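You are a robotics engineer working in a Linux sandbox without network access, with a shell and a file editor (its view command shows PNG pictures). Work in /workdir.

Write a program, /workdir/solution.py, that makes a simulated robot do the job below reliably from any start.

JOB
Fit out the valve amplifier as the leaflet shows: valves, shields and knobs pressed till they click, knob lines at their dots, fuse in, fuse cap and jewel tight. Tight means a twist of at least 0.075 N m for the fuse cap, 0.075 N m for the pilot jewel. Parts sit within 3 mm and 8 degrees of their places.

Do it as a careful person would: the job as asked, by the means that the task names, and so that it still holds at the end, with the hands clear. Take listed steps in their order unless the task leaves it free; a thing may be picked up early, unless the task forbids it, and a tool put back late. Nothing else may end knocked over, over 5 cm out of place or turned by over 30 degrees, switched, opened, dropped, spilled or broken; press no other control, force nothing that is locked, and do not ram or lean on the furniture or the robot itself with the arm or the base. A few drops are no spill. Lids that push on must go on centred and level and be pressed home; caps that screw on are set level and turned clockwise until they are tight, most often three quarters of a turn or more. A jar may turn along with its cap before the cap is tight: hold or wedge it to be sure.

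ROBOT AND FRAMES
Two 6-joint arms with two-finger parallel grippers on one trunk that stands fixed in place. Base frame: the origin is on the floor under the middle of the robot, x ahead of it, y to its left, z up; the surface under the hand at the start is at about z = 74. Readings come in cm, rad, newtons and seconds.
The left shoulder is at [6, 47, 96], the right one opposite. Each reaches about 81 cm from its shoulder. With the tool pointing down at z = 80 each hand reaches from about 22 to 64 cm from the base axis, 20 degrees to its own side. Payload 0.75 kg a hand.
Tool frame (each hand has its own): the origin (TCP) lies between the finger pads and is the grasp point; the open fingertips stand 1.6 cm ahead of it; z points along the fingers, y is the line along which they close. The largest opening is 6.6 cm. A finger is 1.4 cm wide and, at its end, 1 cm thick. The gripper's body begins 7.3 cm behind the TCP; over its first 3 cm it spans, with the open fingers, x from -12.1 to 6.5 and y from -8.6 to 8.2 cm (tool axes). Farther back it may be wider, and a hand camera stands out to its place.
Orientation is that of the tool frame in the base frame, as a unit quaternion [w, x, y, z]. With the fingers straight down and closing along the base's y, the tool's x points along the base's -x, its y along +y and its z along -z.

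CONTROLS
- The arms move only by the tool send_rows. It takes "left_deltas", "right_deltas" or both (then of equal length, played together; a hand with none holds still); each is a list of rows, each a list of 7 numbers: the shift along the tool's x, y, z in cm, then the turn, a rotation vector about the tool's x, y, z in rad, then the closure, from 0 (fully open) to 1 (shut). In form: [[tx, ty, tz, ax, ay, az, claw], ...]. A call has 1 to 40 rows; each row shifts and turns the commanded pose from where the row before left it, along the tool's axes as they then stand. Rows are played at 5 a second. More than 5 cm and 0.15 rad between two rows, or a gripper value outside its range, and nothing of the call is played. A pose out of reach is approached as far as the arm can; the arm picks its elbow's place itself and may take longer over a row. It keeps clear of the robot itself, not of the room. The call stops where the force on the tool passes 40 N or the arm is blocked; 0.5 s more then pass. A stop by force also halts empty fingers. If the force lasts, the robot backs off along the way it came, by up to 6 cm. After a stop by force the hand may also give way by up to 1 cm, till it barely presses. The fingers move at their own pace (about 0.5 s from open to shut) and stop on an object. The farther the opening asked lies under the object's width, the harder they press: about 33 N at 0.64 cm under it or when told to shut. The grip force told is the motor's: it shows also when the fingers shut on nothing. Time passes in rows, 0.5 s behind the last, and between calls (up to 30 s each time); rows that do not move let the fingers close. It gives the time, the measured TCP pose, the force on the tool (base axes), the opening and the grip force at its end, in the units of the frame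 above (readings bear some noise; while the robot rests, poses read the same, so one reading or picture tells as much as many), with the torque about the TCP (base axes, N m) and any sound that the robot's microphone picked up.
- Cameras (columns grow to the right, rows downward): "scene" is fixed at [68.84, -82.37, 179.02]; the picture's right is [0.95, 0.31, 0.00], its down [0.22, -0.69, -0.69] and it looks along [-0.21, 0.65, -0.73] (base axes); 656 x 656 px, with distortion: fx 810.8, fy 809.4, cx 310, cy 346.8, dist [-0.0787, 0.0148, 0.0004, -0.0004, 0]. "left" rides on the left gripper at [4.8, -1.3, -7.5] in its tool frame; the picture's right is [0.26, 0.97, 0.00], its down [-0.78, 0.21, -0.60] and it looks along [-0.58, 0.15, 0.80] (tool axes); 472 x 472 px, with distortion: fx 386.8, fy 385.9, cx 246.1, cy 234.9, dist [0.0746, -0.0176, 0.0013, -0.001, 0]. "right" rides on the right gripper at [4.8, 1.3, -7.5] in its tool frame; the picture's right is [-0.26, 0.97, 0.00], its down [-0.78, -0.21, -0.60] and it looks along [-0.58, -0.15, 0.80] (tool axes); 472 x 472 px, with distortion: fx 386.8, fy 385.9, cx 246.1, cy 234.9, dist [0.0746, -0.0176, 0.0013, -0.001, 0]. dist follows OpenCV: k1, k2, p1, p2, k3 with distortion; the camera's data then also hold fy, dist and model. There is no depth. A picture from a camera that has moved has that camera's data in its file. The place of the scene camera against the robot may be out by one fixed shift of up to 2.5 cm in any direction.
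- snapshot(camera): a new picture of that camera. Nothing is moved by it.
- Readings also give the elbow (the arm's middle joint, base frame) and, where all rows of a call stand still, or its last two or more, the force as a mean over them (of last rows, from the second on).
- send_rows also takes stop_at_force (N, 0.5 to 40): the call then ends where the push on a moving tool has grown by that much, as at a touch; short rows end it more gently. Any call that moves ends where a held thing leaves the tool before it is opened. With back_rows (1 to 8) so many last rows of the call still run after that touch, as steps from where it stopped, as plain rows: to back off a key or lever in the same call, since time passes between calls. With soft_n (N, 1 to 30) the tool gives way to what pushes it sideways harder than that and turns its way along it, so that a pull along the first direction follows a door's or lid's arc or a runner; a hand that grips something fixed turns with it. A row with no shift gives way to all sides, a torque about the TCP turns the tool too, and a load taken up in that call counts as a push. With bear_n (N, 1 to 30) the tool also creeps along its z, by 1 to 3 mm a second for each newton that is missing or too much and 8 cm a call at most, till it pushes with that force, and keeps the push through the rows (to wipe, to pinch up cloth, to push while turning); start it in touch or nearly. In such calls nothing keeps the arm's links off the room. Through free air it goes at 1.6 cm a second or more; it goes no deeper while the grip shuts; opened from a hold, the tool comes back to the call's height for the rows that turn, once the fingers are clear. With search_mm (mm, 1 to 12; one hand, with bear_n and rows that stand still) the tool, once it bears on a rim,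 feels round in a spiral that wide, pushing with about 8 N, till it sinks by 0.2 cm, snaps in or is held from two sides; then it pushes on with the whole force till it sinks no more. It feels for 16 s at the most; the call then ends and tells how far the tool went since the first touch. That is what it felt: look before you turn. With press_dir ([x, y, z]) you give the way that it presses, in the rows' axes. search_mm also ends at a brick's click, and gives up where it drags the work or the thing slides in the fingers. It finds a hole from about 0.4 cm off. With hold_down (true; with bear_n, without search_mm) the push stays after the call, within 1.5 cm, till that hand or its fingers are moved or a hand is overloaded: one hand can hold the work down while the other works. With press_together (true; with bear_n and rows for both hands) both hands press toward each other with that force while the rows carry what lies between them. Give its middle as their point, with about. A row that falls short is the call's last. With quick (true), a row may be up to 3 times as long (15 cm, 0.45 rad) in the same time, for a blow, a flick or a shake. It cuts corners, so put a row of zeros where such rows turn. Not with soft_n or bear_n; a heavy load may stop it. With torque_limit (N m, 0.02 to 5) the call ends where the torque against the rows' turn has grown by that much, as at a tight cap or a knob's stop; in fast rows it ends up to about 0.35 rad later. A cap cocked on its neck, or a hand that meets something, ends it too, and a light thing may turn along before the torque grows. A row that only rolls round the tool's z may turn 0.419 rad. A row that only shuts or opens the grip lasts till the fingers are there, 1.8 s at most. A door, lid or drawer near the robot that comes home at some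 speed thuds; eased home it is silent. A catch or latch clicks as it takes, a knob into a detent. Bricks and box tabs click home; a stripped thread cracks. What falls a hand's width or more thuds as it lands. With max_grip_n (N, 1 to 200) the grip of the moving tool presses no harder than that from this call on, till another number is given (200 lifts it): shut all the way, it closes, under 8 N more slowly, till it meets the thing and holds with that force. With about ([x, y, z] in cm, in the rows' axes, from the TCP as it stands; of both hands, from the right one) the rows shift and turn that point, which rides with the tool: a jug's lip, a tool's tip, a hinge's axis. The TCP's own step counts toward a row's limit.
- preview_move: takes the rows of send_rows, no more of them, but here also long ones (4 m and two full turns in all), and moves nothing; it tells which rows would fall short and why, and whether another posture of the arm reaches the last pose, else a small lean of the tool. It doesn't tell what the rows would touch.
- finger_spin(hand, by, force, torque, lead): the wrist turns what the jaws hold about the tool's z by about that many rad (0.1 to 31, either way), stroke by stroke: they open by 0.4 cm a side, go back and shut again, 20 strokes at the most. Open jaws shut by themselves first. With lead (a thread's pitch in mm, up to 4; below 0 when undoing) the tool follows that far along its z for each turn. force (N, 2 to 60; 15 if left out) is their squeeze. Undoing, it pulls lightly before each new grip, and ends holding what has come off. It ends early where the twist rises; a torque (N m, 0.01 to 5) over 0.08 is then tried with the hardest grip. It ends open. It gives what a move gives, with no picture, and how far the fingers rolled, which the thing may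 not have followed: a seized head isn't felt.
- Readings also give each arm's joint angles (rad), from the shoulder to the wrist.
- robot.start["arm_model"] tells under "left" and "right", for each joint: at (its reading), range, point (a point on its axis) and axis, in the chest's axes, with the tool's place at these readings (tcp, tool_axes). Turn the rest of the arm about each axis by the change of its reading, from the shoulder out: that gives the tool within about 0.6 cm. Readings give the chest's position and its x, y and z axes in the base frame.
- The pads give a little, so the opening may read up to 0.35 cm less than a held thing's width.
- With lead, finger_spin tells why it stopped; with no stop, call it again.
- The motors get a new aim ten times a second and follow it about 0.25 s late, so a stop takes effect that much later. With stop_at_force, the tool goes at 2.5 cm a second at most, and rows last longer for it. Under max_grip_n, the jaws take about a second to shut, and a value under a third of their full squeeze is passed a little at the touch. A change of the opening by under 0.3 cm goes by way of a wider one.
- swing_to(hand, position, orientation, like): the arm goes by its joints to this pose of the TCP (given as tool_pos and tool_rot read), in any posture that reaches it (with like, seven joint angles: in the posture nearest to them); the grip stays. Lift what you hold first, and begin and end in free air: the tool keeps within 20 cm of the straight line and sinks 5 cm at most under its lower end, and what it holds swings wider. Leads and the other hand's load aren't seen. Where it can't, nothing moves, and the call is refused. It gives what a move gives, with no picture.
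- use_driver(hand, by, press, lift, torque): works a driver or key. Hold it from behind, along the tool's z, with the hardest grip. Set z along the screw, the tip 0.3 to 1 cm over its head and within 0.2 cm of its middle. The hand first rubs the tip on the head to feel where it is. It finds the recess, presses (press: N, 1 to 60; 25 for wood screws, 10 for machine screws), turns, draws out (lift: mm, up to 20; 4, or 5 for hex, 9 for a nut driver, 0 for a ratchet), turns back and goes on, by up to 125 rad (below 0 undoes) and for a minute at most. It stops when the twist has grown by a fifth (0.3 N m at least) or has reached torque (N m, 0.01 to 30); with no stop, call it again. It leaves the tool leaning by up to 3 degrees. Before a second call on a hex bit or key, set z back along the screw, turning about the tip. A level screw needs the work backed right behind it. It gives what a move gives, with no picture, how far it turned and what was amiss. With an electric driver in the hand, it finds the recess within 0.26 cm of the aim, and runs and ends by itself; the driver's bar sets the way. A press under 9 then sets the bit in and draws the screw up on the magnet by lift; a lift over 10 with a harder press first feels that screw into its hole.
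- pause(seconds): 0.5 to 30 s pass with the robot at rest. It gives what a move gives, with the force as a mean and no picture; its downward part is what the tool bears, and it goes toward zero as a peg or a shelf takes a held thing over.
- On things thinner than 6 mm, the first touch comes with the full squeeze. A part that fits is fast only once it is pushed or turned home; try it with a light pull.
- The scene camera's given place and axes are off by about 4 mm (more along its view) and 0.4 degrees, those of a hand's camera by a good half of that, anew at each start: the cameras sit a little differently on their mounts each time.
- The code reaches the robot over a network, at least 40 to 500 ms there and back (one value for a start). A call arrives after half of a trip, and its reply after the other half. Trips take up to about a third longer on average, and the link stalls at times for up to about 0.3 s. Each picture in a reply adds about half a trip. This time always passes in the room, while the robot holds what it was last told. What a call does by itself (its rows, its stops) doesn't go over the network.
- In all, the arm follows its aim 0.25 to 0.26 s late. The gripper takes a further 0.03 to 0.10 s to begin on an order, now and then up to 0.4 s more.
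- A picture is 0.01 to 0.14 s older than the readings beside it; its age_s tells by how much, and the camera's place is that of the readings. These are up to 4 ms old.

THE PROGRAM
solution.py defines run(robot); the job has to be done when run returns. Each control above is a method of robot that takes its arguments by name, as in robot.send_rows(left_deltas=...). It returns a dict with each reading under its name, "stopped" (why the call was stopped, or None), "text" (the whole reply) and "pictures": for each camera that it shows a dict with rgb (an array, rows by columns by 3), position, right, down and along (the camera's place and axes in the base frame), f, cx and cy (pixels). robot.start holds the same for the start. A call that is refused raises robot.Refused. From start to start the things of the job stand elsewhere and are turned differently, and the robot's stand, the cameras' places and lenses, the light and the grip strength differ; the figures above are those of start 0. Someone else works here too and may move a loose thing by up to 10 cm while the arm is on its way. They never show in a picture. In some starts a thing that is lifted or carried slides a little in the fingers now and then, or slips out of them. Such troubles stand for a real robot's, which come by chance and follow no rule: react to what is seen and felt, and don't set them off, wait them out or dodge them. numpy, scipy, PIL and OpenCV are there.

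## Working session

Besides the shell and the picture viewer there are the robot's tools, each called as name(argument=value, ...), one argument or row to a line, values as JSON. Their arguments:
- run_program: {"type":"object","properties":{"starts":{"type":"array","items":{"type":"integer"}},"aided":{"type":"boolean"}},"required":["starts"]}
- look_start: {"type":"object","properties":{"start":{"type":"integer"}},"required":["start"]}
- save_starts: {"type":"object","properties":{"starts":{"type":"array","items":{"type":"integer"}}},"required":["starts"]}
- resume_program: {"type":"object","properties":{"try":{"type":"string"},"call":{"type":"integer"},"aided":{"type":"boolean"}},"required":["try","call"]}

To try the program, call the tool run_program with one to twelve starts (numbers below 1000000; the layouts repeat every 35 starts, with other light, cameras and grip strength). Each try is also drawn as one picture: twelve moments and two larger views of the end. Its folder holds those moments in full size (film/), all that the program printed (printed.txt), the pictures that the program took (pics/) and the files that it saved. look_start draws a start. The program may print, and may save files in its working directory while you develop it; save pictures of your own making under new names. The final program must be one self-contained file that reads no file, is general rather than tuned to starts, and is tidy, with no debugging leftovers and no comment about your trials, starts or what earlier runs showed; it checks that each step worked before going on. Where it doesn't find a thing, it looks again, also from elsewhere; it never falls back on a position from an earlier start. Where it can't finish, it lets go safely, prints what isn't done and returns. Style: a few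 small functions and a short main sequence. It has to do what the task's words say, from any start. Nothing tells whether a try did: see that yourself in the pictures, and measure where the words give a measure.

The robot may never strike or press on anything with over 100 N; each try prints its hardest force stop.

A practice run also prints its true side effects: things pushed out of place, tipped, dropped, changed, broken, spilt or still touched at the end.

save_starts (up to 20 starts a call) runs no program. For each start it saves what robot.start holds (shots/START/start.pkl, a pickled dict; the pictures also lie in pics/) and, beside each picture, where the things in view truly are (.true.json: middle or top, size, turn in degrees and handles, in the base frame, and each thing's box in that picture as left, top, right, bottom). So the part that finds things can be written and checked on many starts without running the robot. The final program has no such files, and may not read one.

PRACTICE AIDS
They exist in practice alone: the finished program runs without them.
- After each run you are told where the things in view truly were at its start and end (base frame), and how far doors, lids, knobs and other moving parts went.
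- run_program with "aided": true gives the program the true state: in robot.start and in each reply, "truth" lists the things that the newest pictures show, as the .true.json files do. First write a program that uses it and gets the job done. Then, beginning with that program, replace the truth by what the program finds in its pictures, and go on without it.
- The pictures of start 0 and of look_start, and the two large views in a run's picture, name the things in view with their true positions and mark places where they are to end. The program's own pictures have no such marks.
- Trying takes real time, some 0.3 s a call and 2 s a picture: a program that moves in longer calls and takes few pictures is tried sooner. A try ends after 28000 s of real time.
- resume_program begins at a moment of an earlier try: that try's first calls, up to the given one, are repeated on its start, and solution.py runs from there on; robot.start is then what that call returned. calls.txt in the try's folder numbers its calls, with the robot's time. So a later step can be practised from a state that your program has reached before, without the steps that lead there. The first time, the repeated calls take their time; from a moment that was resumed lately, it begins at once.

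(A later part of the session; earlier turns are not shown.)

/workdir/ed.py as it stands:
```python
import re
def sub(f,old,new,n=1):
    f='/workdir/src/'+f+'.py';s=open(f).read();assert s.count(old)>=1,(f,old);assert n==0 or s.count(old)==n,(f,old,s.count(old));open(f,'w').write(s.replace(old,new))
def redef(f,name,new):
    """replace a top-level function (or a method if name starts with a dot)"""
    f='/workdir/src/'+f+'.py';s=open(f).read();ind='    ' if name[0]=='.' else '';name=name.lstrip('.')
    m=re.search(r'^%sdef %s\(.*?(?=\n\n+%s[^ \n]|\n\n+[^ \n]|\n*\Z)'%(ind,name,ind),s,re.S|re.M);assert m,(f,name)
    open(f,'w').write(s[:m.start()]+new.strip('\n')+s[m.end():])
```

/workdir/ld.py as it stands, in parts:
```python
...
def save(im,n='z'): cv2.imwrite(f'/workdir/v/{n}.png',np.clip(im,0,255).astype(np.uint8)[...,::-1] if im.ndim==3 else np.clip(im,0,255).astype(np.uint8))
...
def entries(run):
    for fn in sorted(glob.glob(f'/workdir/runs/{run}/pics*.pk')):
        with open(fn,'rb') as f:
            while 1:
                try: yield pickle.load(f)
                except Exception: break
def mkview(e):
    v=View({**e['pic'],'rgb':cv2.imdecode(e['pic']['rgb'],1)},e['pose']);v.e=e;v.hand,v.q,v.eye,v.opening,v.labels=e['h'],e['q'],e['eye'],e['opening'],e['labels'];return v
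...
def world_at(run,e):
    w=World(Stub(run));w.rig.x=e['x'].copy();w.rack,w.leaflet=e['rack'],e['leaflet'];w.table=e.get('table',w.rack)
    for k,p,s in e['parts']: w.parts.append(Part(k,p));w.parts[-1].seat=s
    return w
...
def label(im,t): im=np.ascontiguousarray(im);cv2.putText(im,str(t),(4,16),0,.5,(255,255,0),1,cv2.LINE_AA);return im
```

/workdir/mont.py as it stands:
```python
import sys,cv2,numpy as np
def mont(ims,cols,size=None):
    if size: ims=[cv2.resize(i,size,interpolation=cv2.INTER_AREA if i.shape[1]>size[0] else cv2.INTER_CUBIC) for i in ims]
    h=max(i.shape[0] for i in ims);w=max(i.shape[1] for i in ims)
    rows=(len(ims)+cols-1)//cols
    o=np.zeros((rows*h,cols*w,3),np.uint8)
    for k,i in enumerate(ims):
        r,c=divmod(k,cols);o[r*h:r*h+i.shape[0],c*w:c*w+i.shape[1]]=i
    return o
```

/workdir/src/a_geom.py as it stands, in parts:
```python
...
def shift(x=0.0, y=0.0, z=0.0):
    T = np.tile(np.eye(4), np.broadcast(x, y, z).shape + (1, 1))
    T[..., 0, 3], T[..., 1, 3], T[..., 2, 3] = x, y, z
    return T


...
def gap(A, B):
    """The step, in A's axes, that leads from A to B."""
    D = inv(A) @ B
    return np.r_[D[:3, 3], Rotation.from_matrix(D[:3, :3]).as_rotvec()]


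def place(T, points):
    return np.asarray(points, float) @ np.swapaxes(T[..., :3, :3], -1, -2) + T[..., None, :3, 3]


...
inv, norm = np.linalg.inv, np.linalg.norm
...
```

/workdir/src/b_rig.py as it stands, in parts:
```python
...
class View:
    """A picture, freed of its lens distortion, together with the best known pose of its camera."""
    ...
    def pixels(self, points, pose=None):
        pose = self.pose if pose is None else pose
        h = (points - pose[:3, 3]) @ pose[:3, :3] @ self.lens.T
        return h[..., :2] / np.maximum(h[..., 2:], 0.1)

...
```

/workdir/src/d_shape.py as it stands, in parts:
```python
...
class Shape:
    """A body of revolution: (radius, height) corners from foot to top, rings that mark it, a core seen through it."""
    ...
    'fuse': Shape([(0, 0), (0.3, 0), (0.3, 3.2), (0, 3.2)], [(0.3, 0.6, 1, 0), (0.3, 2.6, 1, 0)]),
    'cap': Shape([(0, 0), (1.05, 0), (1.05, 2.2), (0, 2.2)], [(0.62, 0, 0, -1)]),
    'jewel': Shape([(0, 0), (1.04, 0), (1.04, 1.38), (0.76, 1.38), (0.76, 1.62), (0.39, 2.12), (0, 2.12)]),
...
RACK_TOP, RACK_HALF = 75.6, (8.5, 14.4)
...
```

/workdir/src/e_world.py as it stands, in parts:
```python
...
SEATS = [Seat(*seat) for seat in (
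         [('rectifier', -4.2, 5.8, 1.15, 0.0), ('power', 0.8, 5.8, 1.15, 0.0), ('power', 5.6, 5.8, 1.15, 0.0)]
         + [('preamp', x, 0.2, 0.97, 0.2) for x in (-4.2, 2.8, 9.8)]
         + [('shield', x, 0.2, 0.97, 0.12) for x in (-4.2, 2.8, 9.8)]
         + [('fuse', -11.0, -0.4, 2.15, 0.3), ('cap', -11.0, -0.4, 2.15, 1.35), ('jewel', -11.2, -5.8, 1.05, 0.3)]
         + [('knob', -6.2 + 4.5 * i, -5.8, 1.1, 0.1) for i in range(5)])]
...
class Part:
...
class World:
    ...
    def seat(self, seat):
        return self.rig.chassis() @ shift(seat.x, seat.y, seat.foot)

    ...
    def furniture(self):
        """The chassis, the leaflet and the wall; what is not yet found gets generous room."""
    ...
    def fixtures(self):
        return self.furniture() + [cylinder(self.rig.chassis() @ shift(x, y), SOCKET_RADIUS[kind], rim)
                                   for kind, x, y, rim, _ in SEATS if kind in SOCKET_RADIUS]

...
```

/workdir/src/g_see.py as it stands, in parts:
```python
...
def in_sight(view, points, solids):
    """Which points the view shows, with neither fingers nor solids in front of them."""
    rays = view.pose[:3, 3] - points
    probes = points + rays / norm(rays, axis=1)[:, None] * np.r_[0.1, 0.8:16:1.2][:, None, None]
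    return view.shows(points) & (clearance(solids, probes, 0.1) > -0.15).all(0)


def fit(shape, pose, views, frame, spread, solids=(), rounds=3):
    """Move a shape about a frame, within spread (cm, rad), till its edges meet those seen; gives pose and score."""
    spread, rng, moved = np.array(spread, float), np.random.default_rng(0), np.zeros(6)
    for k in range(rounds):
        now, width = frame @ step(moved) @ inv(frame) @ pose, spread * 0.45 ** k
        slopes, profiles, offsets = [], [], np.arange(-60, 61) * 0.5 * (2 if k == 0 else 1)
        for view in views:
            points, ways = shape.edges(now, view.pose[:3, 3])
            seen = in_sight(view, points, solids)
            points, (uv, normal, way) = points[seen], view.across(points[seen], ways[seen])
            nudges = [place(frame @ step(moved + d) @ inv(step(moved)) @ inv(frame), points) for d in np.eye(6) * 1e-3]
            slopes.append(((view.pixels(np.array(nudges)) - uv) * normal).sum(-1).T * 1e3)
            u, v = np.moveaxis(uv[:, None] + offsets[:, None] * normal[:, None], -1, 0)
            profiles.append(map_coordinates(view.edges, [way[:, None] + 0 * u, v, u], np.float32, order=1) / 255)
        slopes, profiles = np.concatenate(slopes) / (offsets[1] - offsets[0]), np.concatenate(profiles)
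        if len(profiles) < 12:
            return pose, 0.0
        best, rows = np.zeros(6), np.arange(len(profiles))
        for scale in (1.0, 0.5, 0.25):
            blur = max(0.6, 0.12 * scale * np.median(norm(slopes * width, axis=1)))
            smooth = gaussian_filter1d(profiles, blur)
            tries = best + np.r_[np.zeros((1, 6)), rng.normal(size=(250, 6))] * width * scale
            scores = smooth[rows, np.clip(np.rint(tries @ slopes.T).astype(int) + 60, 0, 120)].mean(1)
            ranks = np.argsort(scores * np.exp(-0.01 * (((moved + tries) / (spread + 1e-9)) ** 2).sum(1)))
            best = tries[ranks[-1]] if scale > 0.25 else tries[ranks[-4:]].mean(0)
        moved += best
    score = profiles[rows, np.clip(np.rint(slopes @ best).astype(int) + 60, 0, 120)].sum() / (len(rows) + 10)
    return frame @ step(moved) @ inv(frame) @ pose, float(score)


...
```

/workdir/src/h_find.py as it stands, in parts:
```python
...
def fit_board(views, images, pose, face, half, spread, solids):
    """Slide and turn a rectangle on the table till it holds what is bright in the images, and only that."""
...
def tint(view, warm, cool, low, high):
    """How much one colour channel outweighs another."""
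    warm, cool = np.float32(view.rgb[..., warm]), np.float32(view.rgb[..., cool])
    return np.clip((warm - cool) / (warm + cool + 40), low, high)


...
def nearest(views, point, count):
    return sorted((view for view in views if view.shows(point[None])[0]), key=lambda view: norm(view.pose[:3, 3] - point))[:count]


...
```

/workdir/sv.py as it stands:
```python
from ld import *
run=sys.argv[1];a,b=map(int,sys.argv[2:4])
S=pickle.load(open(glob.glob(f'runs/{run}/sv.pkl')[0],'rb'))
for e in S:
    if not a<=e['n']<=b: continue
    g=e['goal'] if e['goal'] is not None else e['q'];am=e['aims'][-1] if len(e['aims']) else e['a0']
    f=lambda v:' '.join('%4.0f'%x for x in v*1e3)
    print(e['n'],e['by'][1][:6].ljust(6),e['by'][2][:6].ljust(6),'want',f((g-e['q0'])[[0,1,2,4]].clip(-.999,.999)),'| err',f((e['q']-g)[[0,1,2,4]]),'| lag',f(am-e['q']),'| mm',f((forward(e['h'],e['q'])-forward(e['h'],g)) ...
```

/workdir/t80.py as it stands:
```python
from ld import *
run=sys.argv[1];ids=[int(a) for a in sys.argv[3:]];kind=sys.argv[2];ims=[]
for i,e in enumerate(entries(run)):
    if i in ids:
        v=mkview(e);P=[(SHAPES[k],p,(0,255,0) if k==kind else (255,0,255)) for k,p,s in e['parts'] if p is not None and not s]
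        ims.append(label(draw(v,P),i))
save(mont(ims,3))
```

View /workdir/v/z.png

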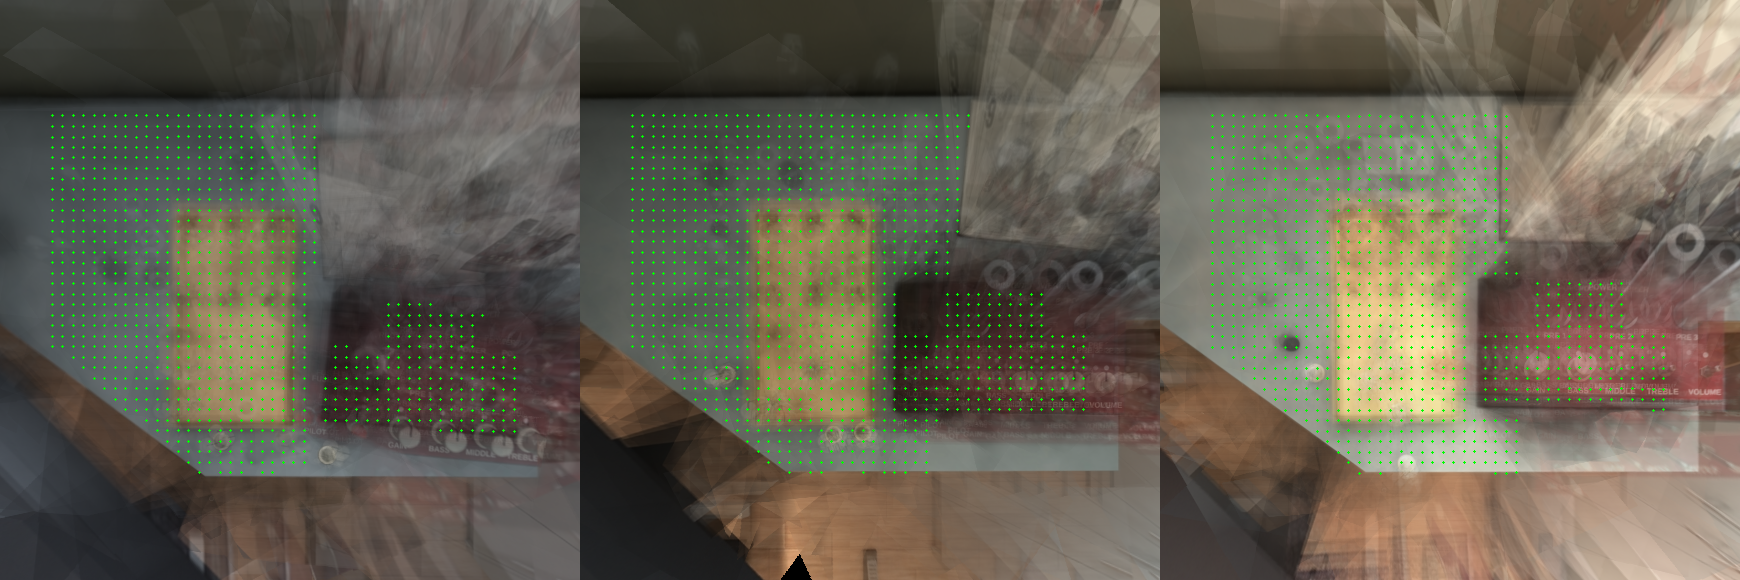

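```bash
cd /workdir && python lg.py 050_start44 'TROUBLE' | cut -c1-1400; python lg.py 050_start43 'TROUBLE' | cut -c1-700;  python lg.py 050_start38 'TROUBLE' | cut -c1-700; python lg.py 050_start41 'TROUBLE' | cut -c1-900; python lg.py 050_start37 'jewel@' | cut -c1-300; python sv.py 050_start52 1786 1801 | cut -c1-170
```

```text
## 050_start44 1529 calls 168 s
3 preamp@240 | 6.5 l0/3.9>r38/3.0 | locate 0.43 0.1 e1,1,1 t0/0 | S.41 lead 0.00 [0 1 0] e1,2,2 t0/0 | down [-4 -8 0] lean 0 | H.48/0.48 [0 -1 0] e0,1,1 t0/1 L10 | H.45/0.45 [0 0 -1] e-1,1,2 t1/1 L0 | 4.0 r38/3.0 | rack 6 0.87 0.72 0.0 0.15 0.0 | locate 0.16 1.1 | locate 0.19 1.1 | TROUBLE the preamp GONE | searched {} 'preamp', (0.22), | 4.1 r38/3.0 | locate 0.25 0.1 | locate 0.20 0.1 | TROUBLE the preamp GONE | searched {} 'preamp', (0.24), 'e0,1,0 t90/90' | 6.6 l0/3.9>r38/3.0 | locate 0.53 0.1 e0,1,2 t0/0 | S.54 lead 0.00 [-1 0 0] e-1,1,2 t0/0 | down [-7 -5 0] lean 0 | H.45/0.45 [0 0 0] e-1,0,1 t0/0 L8 | H.47/0.47 [0 0 0] e-1,0,1 t0/0 L0 | 4.0 r38/3.0 | locate 0.38 0.0 e0,1,1 t0/0 | S.51 lead 0.00 [0 1 -1] e1,2,0 t0/0 | H.46/0.46 [-1 -2 0] e0,-1,1 t1/0 L0 | H.48/0.48 [0 0 -1] e0,-1,1 t1/1 L0 | p0 0,-1,0 snap
13 knob@1213 | 6.6 r38/1.1 | locate 0.49 0.1 e1,2,1 t0/0 | S.35 lead 0.00 [-3 -1 2] e-1,2,2 t0/0 | H.42/0.42 [-1 2 2] e1,0,1 t2/0 L4 | line -2 1.40 | H.42/0.42 [0 0 0] e1,0,1 t0/1 L5 | line 0 1.37 | p0 0,0,0 snap | dot 119 0.94 0.49 12 true 120 | take right 22 y90 5 [-1 0 0] | twists 29:4/1/0 29:4/1/0 29:8/0/1 29:11/1/1 snap | dot 57 0.68 0.52 12 true 57 | take right 22 y90 5 [0 0 0] | twists 28:14/2/1 28:4/1/-1 snap | dot 25 0.65 0.50 12 true 26 | take right 22 y90 5 [0 0 0] | twists 24:4/1/0 snap | dot 12 0.68 0.52 12 true 13 | take right 22 y90 5 [-1 0 0] | twists 11:0/1/0 snap | dot 7 0.75 0.51 12 true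 8 | take right 22 y90 5 [-1 0 0] | twists 6:0/1/0 snap | TROUBLE the knob does not point at its dot | dot 7 0.68 0.50 12 true 7 | take right 22 y90 5 [-1 0 0] | twists 7:9/1/0 snap | dot 3 0.68 0.49 12 true 2
14 knob@1376 | 4.1 r22/1.1 | locate 0.14 2.9 | locate 0.12 3.0 | TROUBLE the knob GONE | searched {} 'knob', (0.37), 'e0,1,1 t0/0' | 4.1 r22/1.1 | locate 0.36 0.0 e1,1,1 t0/0 | S.35 lead 0.00 [-1 0 0] e0,1,1 t0/0 | H.41/0.41 [-1 0 2] e0,0,0 t2/0 L6 | line 0 0.71 | H.46/0.46 [0 0 0] e-1,1,0 t0/2 L2 | line 0 0.93 | p0 0,0,0 snap | dot 1 0.89 0.44 10 true 1
## 050_start43 1380 calls 119 s
0 rectifier@57 | 7.0 l38/6.3>r22/6.3 | locate 0.21 0.1 e0,-1,1 t0/0 | locate 0.20 0.1 e0,-2,1 t0/0 | TROUBLE the rectifier GONE | searched {} 'rectifier', (0.31), 'e0,-1,1 t0/0' | 7.0 l38/6.3>r22/6.3 | locate 0.24 0.1 e0,-1,1 t0/0 | locate 0.26 0.0 e0,-1,1 t0/0 | S.32 lead 0.00 [-1 0 -1] e0,0,0 t0/0 | down [4 -12 0] lean 0 | H.36/0.36 [0 -1 -1] e1,-1,-1 t1/0 L4 | H.36/0.36 [0 -1 0] e1,0,0 t0/1 L0 | 3.5 r22/6.3 | locate 0.45 0.1 e-1,-1,0 t0/0 | S.42 lead 0.00 [2 0 0] e1,-1,1 t0/0 | H.48/0.48 [0 1 -1] e0,0,0 t1/1 L0 | H.46/0.46 [0 0 0] e0,0,0 t0/2 L0 | p0 -1,-2,1 snap
## 050_start38 1434 calls 161 s
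6 shield@403 | 6.5 l30/5.3 | locate 0.26 0.1 e1,0,0 t0/0 | locate 0.30 0.1 e1,0,-1 t0/0 | S.32 lead 0.00 [2 0 -1] e2,-1,-2 t0/0 | H.30/0.30 [-1 0 1] e3,1,-1 t2/1 L4 | H.31/0.31 [0 1 0] e4,1,-2 t1/1 L5 | p0 -5,4,-8  | H.31/0.14 [-3 -8 -8] e2,1,-1 t8/10 L4 | TROUBLE the hand finds no room at the shield | down [10 -19 -2] lean 0 | H.31/0.31 [0 0 0] e1,1,0 t0/2 L5 | H.32/0.32 [0 0 0] e1,0,0 t0/2 L0 | 4.8 r30/3.4 | locate 0.36 0.1 e1,0,1 t0/0 | S.36 lead 0.00 [2 1 0] e3,1,1 t0/0 | H.42/0.42 [1 -1 1] e0,0,0 t1/0 L0 | H.43/0.43 [0 0 0] e1,1,1 t0/1 L0 | p0 0,0,1 snap
## 050_start41 1330 calls 140 s
0 rectifier@58 | 8.1 l30/7.6>r38/7.6 | locate 0.29 0.1 e1,0,1 t0/0 | S.35 lead 0.00 [-1 1 -1] e0,1,0 t0/0 | down [4 -3 0] lean 0 | H.40/0.40 [-2 -2 2] e-1,0,2 t2/1 L5 | H.38/0.38 [0 0 1] e-1,1,2 t1/2 L3 | 5.0 r38/7.6 | locate 0.37 0.3 e0,1,0 t0/0 | S.29 lead 0.00 [0 -1 -1] e0,-1,-1 t0/0 | H.35/0.35 [-1 0 4] e-1,-1,1 t4/2 L0 | H.37/0.37 [0 1 1] e-1,-2,0 t1/4 L0 | p0 -9,-4,1  | H.38/0.28 [-1 0 -11] e-1,-1,1 t12/14 L0 | TROUBLE the hand finds no room at the rectifier | down [-6 -8 0] lean 0 | H.34/0.34 [0 0 0] e-1,1,-1 t1/3 L0 | H.34/0.34 [0 -1 -1] e0,1,0 t1/2 L0 | 5.1 r38/7.6 | locate 0.42 0.2 e0,1,1 t0/0 | S.24 lead 0.00 [1 -1 -1] e1,0,0 t0/0 | H.28/0.28 [1 1 1] e0,1,0 t1/1 L0 | H.29/0.29 [0 0 0] e0,0,0 t1/1 L0 | p0 -5,-3,1 snap
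## 050_start37 1965 calls 132 s
11 jewel@1528 | 3.6 r0/0.9 | locate 0.37 0.1 | S.01 lead 0.06 [1 0 1] | locate -0.09 3.7 | locate -0.14 0.2 | TROUBLE the jewel GONE | searched {} 'jewel', (0.46), | 3.8 r0/0.9 | locate 0.34 0.1 | S.21 lead 0.00 [0 -1 -1] | H.27/0.27 [0 0 0] L5 | H.26/0.26 [0 0 0] L4 | p0 0,0,3  | pull 0.03 | take r
1787 go     travel want -148 -193  386 -302 | err    1   -3    0    3 | lag   -2  -45    4    3   -9   -3 | mm   -0   -0    1 F [10 15 -1]
1788 go     travel want   -1  113   67 -180 | err   -1   -1    3   -4 | lag   -0   -6    3   -3   -4    4 | mm    0    0    0 F [2 3 5]
1791 line   reach  want    1   98  -22  -77 | err   -1  -16    1    7 | lag    2    8  -11   -5  -12    4 | mm    1    1    8 F [ -9 -12  12]
1792 line   settle want    1   21   -2  -10 | err   -0  -20    1    3 | lag    3   18  -11   -2  -11   -3 | mm    2    2   10 F [-10 -12  16]
1793 line   settle want    0   20   -1   -3 | err    0  -16   -5    5 | lag    3   20   -5    3  -14   -8 | mm    3    3   10 F [ -6 -10  18]
1794 line   settle want   -0   16    5   -5 | err    1  -16   -5    1 | lag    2   26    9    7  -10  -12 | mm    3    4   10 F [-3 -4 22]
1795 line   settle want   -1   16    5   -1 | err   -1  -17   -2   -3 | lag   -1   27    7    1   -7   -8 | mm    3    4   10 F [-6 -7 22]
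1796 line   close_ want    2  -85   24   82 | err   -1   13    9  -13 | lag    0  -43   -6    2   11    1 | mm   -1   -3   -9 F [ 8 12 -7]
1797 withdr run    want    0    0    0    0 | err    0    0    0    0 | lag    2   -2  -11   -1    5    7 | mm    0    0    0 F [ 1  0 -1]
1798 withdr run    want    0   -2    2   -0 | err    0    0    0    0 | lag    0  -41   -8    2   12    1 | mm    0    0    0 F [ 7 10 -6]
1799 go     withdr want    4   14   -3    3 | err   -0    3    1   -3 | lag    3    7  -21   -0    8    5 | mm    1   -0   -1 F [-6  4 -6]
1800 go     withdr want    0 -130  -75  206 | err    1   14   -3   -3 | lag   -1  -47  -13    1    4   -2 | mm   -1    1   -6 F [-1 -1 -6]
1801 go     withdr want -429 -999  605  531 | err    1   15  -11   -2 | lag   -3  -19    0    0    3   -1 | mm    3    3   -0 F [8 5 4]
```

```bash
cd /workdir && grep -h leads runs/050_*/log.txt | cut -d' ' -f4- | tr '\n' ' '; echo; awk '/===== 15/,0' runs/050_start52/log.txt | grep -E "pic " | cut -c1-90; python t80.py 050_start52 knob $(awk '/===== 15/,0' runs/050_start52/log.txt | grep -E "pic " | awk '{print $4}')
```

```text
[-0.2  -0.21 -0.2 ] [-0.21  0.02 -0.2 ] [-0.19 -0.21  0.11] [] [] [ 0.07 -0.2  -0.21] [] [-0.23 -0.19  0.22] [ 0.17 -0.19 -0.22] [-0.19  0.2  -0.21] [-0.17 -0.22 -0.14] [ 0.21  0.03 -0.2 ] [] [] [] [-0.26 -0.31  0.19] [-0.24 -0.2   0.18] [-0.2 -0.2  0.2] [-0.23 -0.19  0.11] [] [-0.23  0.19 -0.26] [-0.22 -0.17 -0.18] [-0.2  -0.2  -0.21] [-0.13 -0.23 -0.18] [-0.26 -0.14 -0.16] [-0.21 -0.23 -0.22] 
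[1784 156s] pic 176 right [ 30. -15.  97.] [ 0.9  0.4  1.6  0.1  1.1 -0.2] 0 []
[1786 156s] pic 177 right [30.  6. 97.] [ 1.1  0.8  1.  -0.1  1.4  2.1] 14 [-0.   0.6  0. 
[1789 157s] pic 178 right [31. -9. 88.] [ 1.   0.7  1.4 -0.   0.9  0.2] 0 []
```

View /workdir/v/z.png

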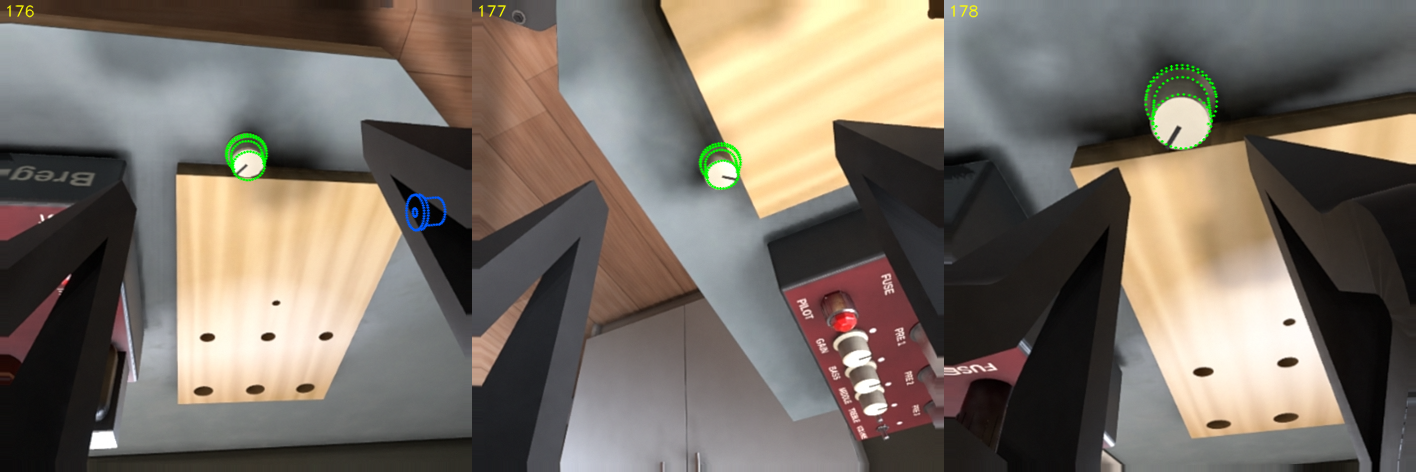

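```bash
cd /workdir && export OMP_NUM_THREADS=1 && cat > t91.py <<'E'
from ld import *
ims=[]
for d in sorted(glob.glob('runs/050_*')):
    run=d[5:];E=[e for e in entries(run) if e['rack'] is not None and not e['held'] and e['pose'][2,3]>94]
    V=[]
    for e in E[::-1]:
        v=View.__new__(View);v.pose=e['pose'];P=place(inv(e['pose'])@e['rack'],[[0,-8,0]])[0]
        if P[2]>0 and abs(P[:2]/P[2]).max()<.4: V.append(mkview(e))
        if len(V)==2: break
    if not V: continue
    e=V[0].e;w=world_at(run,e);t=time.time();r=fit_board(V,[tint(v,1,2,.03,.16) for v in V],w.rack,shift(),RACK_HALF,[.5,.5,.03],w.furniture()[1:4])
    print(run,(gap(w.rack,r)*[1,1,1,57,57,57])[[0,1,5]],time.time()-t)
    v=V[0];im=v.rgb.copy()
    for R,c in((w.rack,(0,255,0)),(r,(255,0,255))):
        cv2.polylines(im,[np.int32(v.pixels(place(R,np.array([[1,1,0],[1,-1,0],[-1,-1,0],[-1,1,0]])*[*RACK_HALF,0]))*16)],True,c,1,cv2.LINE_AA,4)
    ims.append(label(im,run))
save(mont(ims[-9:-1],4,(400,400)))
E
python t91.py
```

```text
050_start35 [-0.05 -0.22 -0.48] 0.05059218406677246
050_start37 [ 0.1   0.15 -0.02] 0.04828596115112305
050_start38 [-0.02 -0.04  0.48] 0.047388315200805664
050_start41 [ 0.05 -0.11 -0.48] 0.04964852333068848
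050_start43 [ 0.61 -0.01 -1.81] 0.05028510093688965
050_start44 [ 0.01 -0.07  1.08] 0.048200130462646484
050_start45 [ 0.46 -0.21 -1.79] 0.049726247787475586
050_start47 [-0.02  0.12  0.1 ] 0.05267453193664551
050_start48 [-0.03 -0.15 -0.05] 0.04879498481750488
050_start50 [ 0.03 -0.08  0.82] 0.05075359344482422
050_start52 [ 0.07 -0.14 -0.31] 0.04927396774291992
050_start53 [-0.41  0.13  0.36] 0.048647165298461914
```

View /workdir/v/z.png

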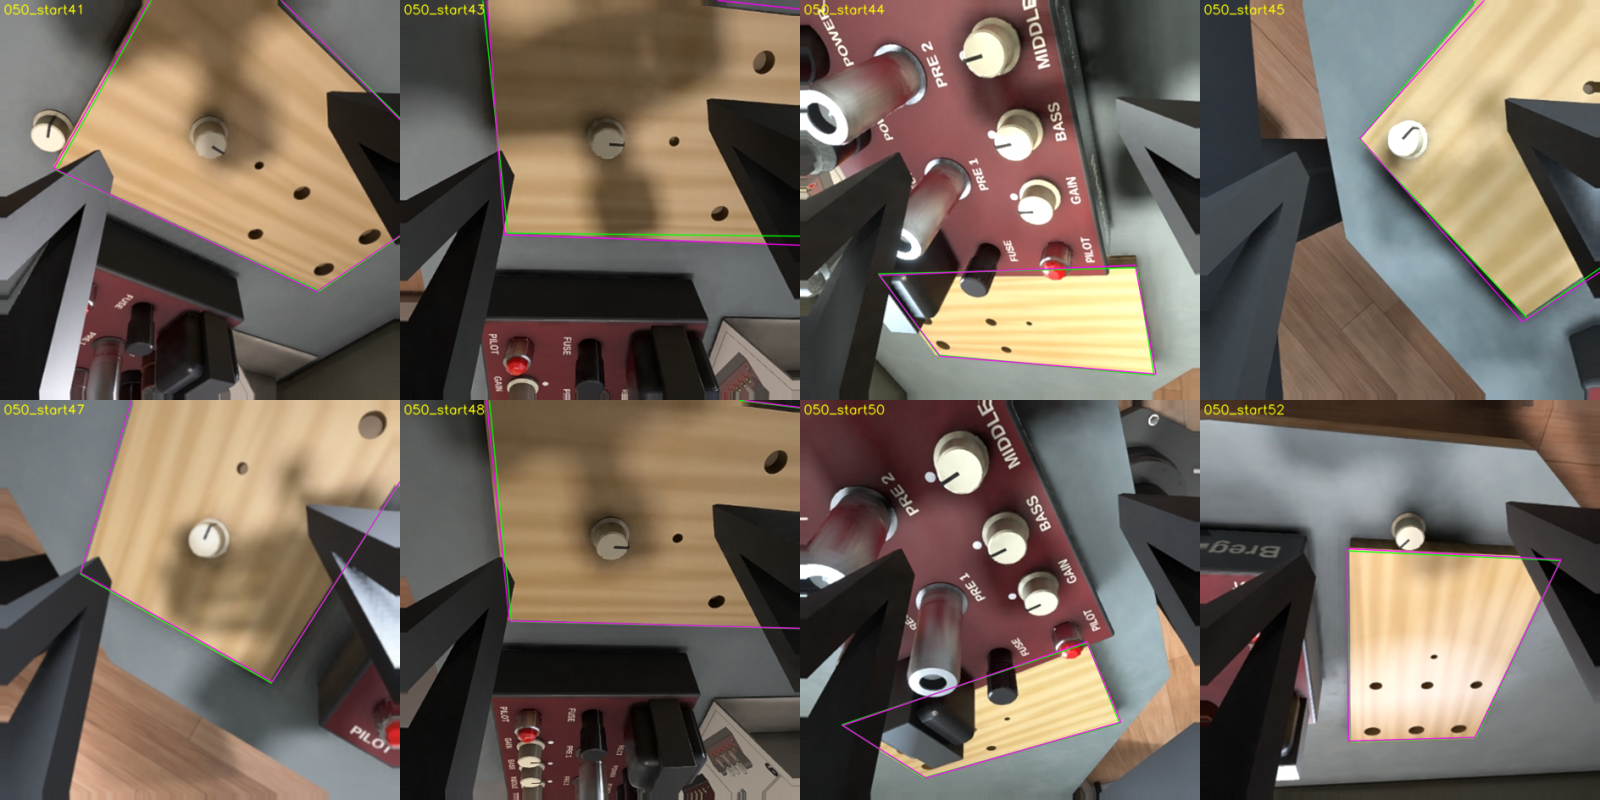

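```bash
cd /workdir && for k in 10 11; do for d in runs/050_*; do echo -n "${d: -2} "; awk "/===== $k /,/===== $((k+1)) /" $d/log.txt | grep twists | sed -E 's/.*twists//; s/ (2[0-9]|30):/ h/g; s/ [0-9]+:/ /g; s/\/-?[0-9]+\/-?[0-9]+//g' | tr '\n' '|'; echo; done; done; tail -5 runs/050_start50/calls.txt | cut -c1-200; cat runs/050_start50/printed.txt | tail -20 | cut -c1-300
```

```text
35  0 4 -1 0 9 3 39 6 7 11 15 13 0 15 13 2 30 h37 h30|
37  -1 -6 13 1 6 13 0 -1 -1 -2 0 4 8 0 1 -3 19 h28 h20|
38  27 7 6 26 9 14 13 25 17 4 12 7 2 13 6 8 48 h22 h6|
41  11 26 50 56 10 14 3 46 55 38 19 1 4 40 9 48 24 h41 h47|
43  8 18 8 15 0 1 12 7 3 4 -1 19 2 8 4 -1 42 h24 h25|
44  19 16 -1 24 18 17 16 19 13 17 -10 17 20 13 22 16 49 h27 h12|
45  21 6 0 11 -4 15 23 10 -3 4 8 -1 -7 20 -13 -8 36 h26 h22|
47  -1X 4X 4X 5X 0X -4X 1X -1X -3X 4X 3X 1X -3X 3X| 0 -4 3 h8 h4 h6 h0 h4 h5 h1 h1 h13 h8 h4 h1 h4 h0| 5 3 39 30 40 20 h28 h27|
48  11 17 16 14 15 19 24 17 21 16 14 16 15 16 20 19 24 h21 h24|
50  -8X -7X 1X 2X 0X 2X -5X 2X -4X -7X -10X -9X h-3X h-2X| 3 -3 21 h5 h-2 h5 h4 h10 h6 h10 h3 h0 h9 h10 h3 h11 h-3|
52  1 11 -4 -1 6 4 15 12 6 2 -3 -11 11 13 0 31 24 h4 h16 h15 h22 h25|
53 
35  5 5 0 4 8 7 0 8 8 7 5 9 1 5 9 2 28 h26 h21|
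37  0 10 9 2 3 -3 11 8 -6 0 2 14 3 2 1 -9 17 h13 h15 h12 h33 h26|
38  3 0 5 0 3 5 6 -3 0 5 0 0 10 5 -5 -7 9 h9 h9 h18 h0 h0 h6 h10 h9 h16 h6 h17 h15 h12 h3|
41  2 7 -1 10 8 2 9 2 1 8 2 1 -2 2 7 -8 11 h12 h23 h20|
43  3 5 -3 -4 -3 0 8 1 3 1 2 6 0 -3 -5 -1 0 h19 h18|
44  12 14 11 5 6 9 7 12 17 12 7 17 11 8 9 13 7 h22 h22|
45  2 0 -5 6 5 0 0 -5 0 3 -3 0 -3 1 -3 1 17 h17 h20 h13 h20|
47  7 6 8 0 1 0 9 3 0 -1 1 -1 4 4 11 0 25 h21 h24|
48  8 1 9 10 11 12 9 4 15 0 11 12 16 5 4 11 32 h10 h19|
50  8 1 0 2 2 8 3 6 0 3 1 0 3 1 -2 6 10 h7 h10 h5 h16 h6 h14 h20 h0 h3 h6 h10 h6 h15 h13|
52  4 0 7 9 4 10 0 3 3 1 0 0 0 0 7 0 6 h23 h32|
53 
1383 3192.7 s snapshot
1384 3194.5 s send_rows
1385 3195.8 s send_rows
1386 3198.0 s send_rows
1387 3202.0 s send_rows
the fingers missed the cap; trying again
the jewel is no longer where it was; trying again
```

```bash
cd /workdir && export OMP_NUM_THREADS=1 && cp -r src src_bak4 && python - <<'E'
from ed import *
sub('d_shape',"'cap': Shape([(0, 0), (1.05, 0), (1.05, 2.2), (0, 2.2)], [(0.62, 0, 0, -1)]),","'cap': Shape([(0, 0), (1.03, 0), (1.03, 2.05), (0.927, 2.22), (0, 2.22)], [(0.62, 0, 0, -1)]),")
sub('e_world',"('fuse', -11.0, -0.4, 2.15, 0.3), ('cap', -11.0, -0.4, 2.15, 1.35)","('fuse', -11.0, -0.4, 2.1, 0.2), ('cap', -11.0, -0.4, 2.05, 1.35)")
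sub('g_see',"slopes, profiles, offsets = [], [], np.arange(-60, 61) * 0.5 * (2 if k == 0 else 1)","slopes, profiles, count, offsets = [], [], 0, np.arange(-60, 61) * 0.5 * (2 if k == 0 else 1)")
sub('g_see',"""            seen = in_sight(view, points, solids)
            points, (uv""","""            seen, count = in_sight(view, points, solids), count + len(points)
            points, (uv""")
sub('g_see',".sum() / (len(rows) + 10)",".sum() / (max(len(rows), 0.35 * count) + 10)")
E
cat > t92.py <<'E'
from ld import *
for d in sorted(glob.glob('runs/050_*')):
    run=d[5:];E=[e for e in entries(run) if e['labels']>=6 and not e['held'] and e['rack'] is not None];out=[]
    for kind,i in (('fuse',9),('cap',10),('jewel',11)):
        for present in (0,1):
            has=lambda e,k:any(s and kk==k for kk,p,s in e['parts'])
            S=[e for e in E if has(e,kind)==present and has(e,'shield') and (kind!='fuse' or not has(e,'cap')) and(kind!='cap' or has(e,'fuse'))]
            if not S: continue
            w=world_at(run,S[-1]);P=w.seat(SEATS[i]);V=nearest([mkview(e) for e in S[-14:]],(P@shift(z=1))[:3,3],2)
            part=Part(kind,P);so=w.fixtures()+[p.solid for p in w.parts if p.seat and p.kind not in(kind,'fuse')]
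            p,s=max((fit(part.shape,shift(z=z)@P,V,P,[.05,.05,.12,0,0,0],so) for z in (0,.3-.6*(kind=='fuse'))),key=lambda f:f[1])
            out.append('%s%d %.2f z%4.1f'%(kind[:3],present,s,10*(p-P)[2,3]))
    print(run[9:],' | '.join(out),flush=True)
E
python t92.py
```

```text
35 fus0 0.29 z-4.7 | cap1 0.37 z 1.7 | jew0 0.21 z-0.0 | jew1 0.28 z 0.5
37 fus0 0.20 z-3.2 | fus1 0.52 z-2.3 | cap0 0.13 z 2.4 | cap1 0.43 z 0.9 | jew0 0.15 z-0.1 | jew1 0.32 z-0.9
38 fus0 0.14 z-2.9 | fus1 0.45 z-2.9 | cap0 0.10 z 0.7 | cap1 0.44 z 1.0 | jew0 0.14 z 1.9 | jew1 0.28 z-0.9
41 fus0 0.18 z-4.8 | cap1 0.50 z 0.4 | jew0 0.21 z 0.1 | jew1 0.27 z-0.2
43 fus0 0.23 z-5.9 | fus1 0.43 z-1.1 | cap0 0.11 z 2.6 | cap1 0.54 z 0.9 | jew0 0.16 z 2.6 | jew1 0.26 z 0.8
44 fus0 0.29 z-6.2 | fus1 0.34 z-2.3 | cap0 0.13 z 1.2 | cap1 0.53 z 0.6 | jew0 0.18 z 0.9 | jew1 0.32 z-0.2
45 fus0 0.21 z-0.4 | fus1 0.51 z-1.0 | cap0 0.10 z 1.1 | cap1 0.59 z 0.7 | jew0 0.14 z 1.9 | jew1 0.26 z-0.1
47 fus0 0.20 z 0.7 | cap1 0.39 z 0.8 | jew0 0.15 z-0.7 | jew1 0.30 z-0.1
48 cap1 0.53 z 0.5 | jew0 0.21 z-2.0 | jew1 0.30 z-0.8
50 fus0 0.22 z-3.3 | cap1 0.48 z 1.3 | jew0 0.15 z-0.5 | jew1 0.28 z-0.9
52 fus0 0.22 z 2.0 | fus1 0.50 z-1.5 | cap0 0.07 z 1.6 | cap1 0.49 z 1.8 | jew0 0.17 z-0.7 | jew1 0.26 z-0.2
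53 
```

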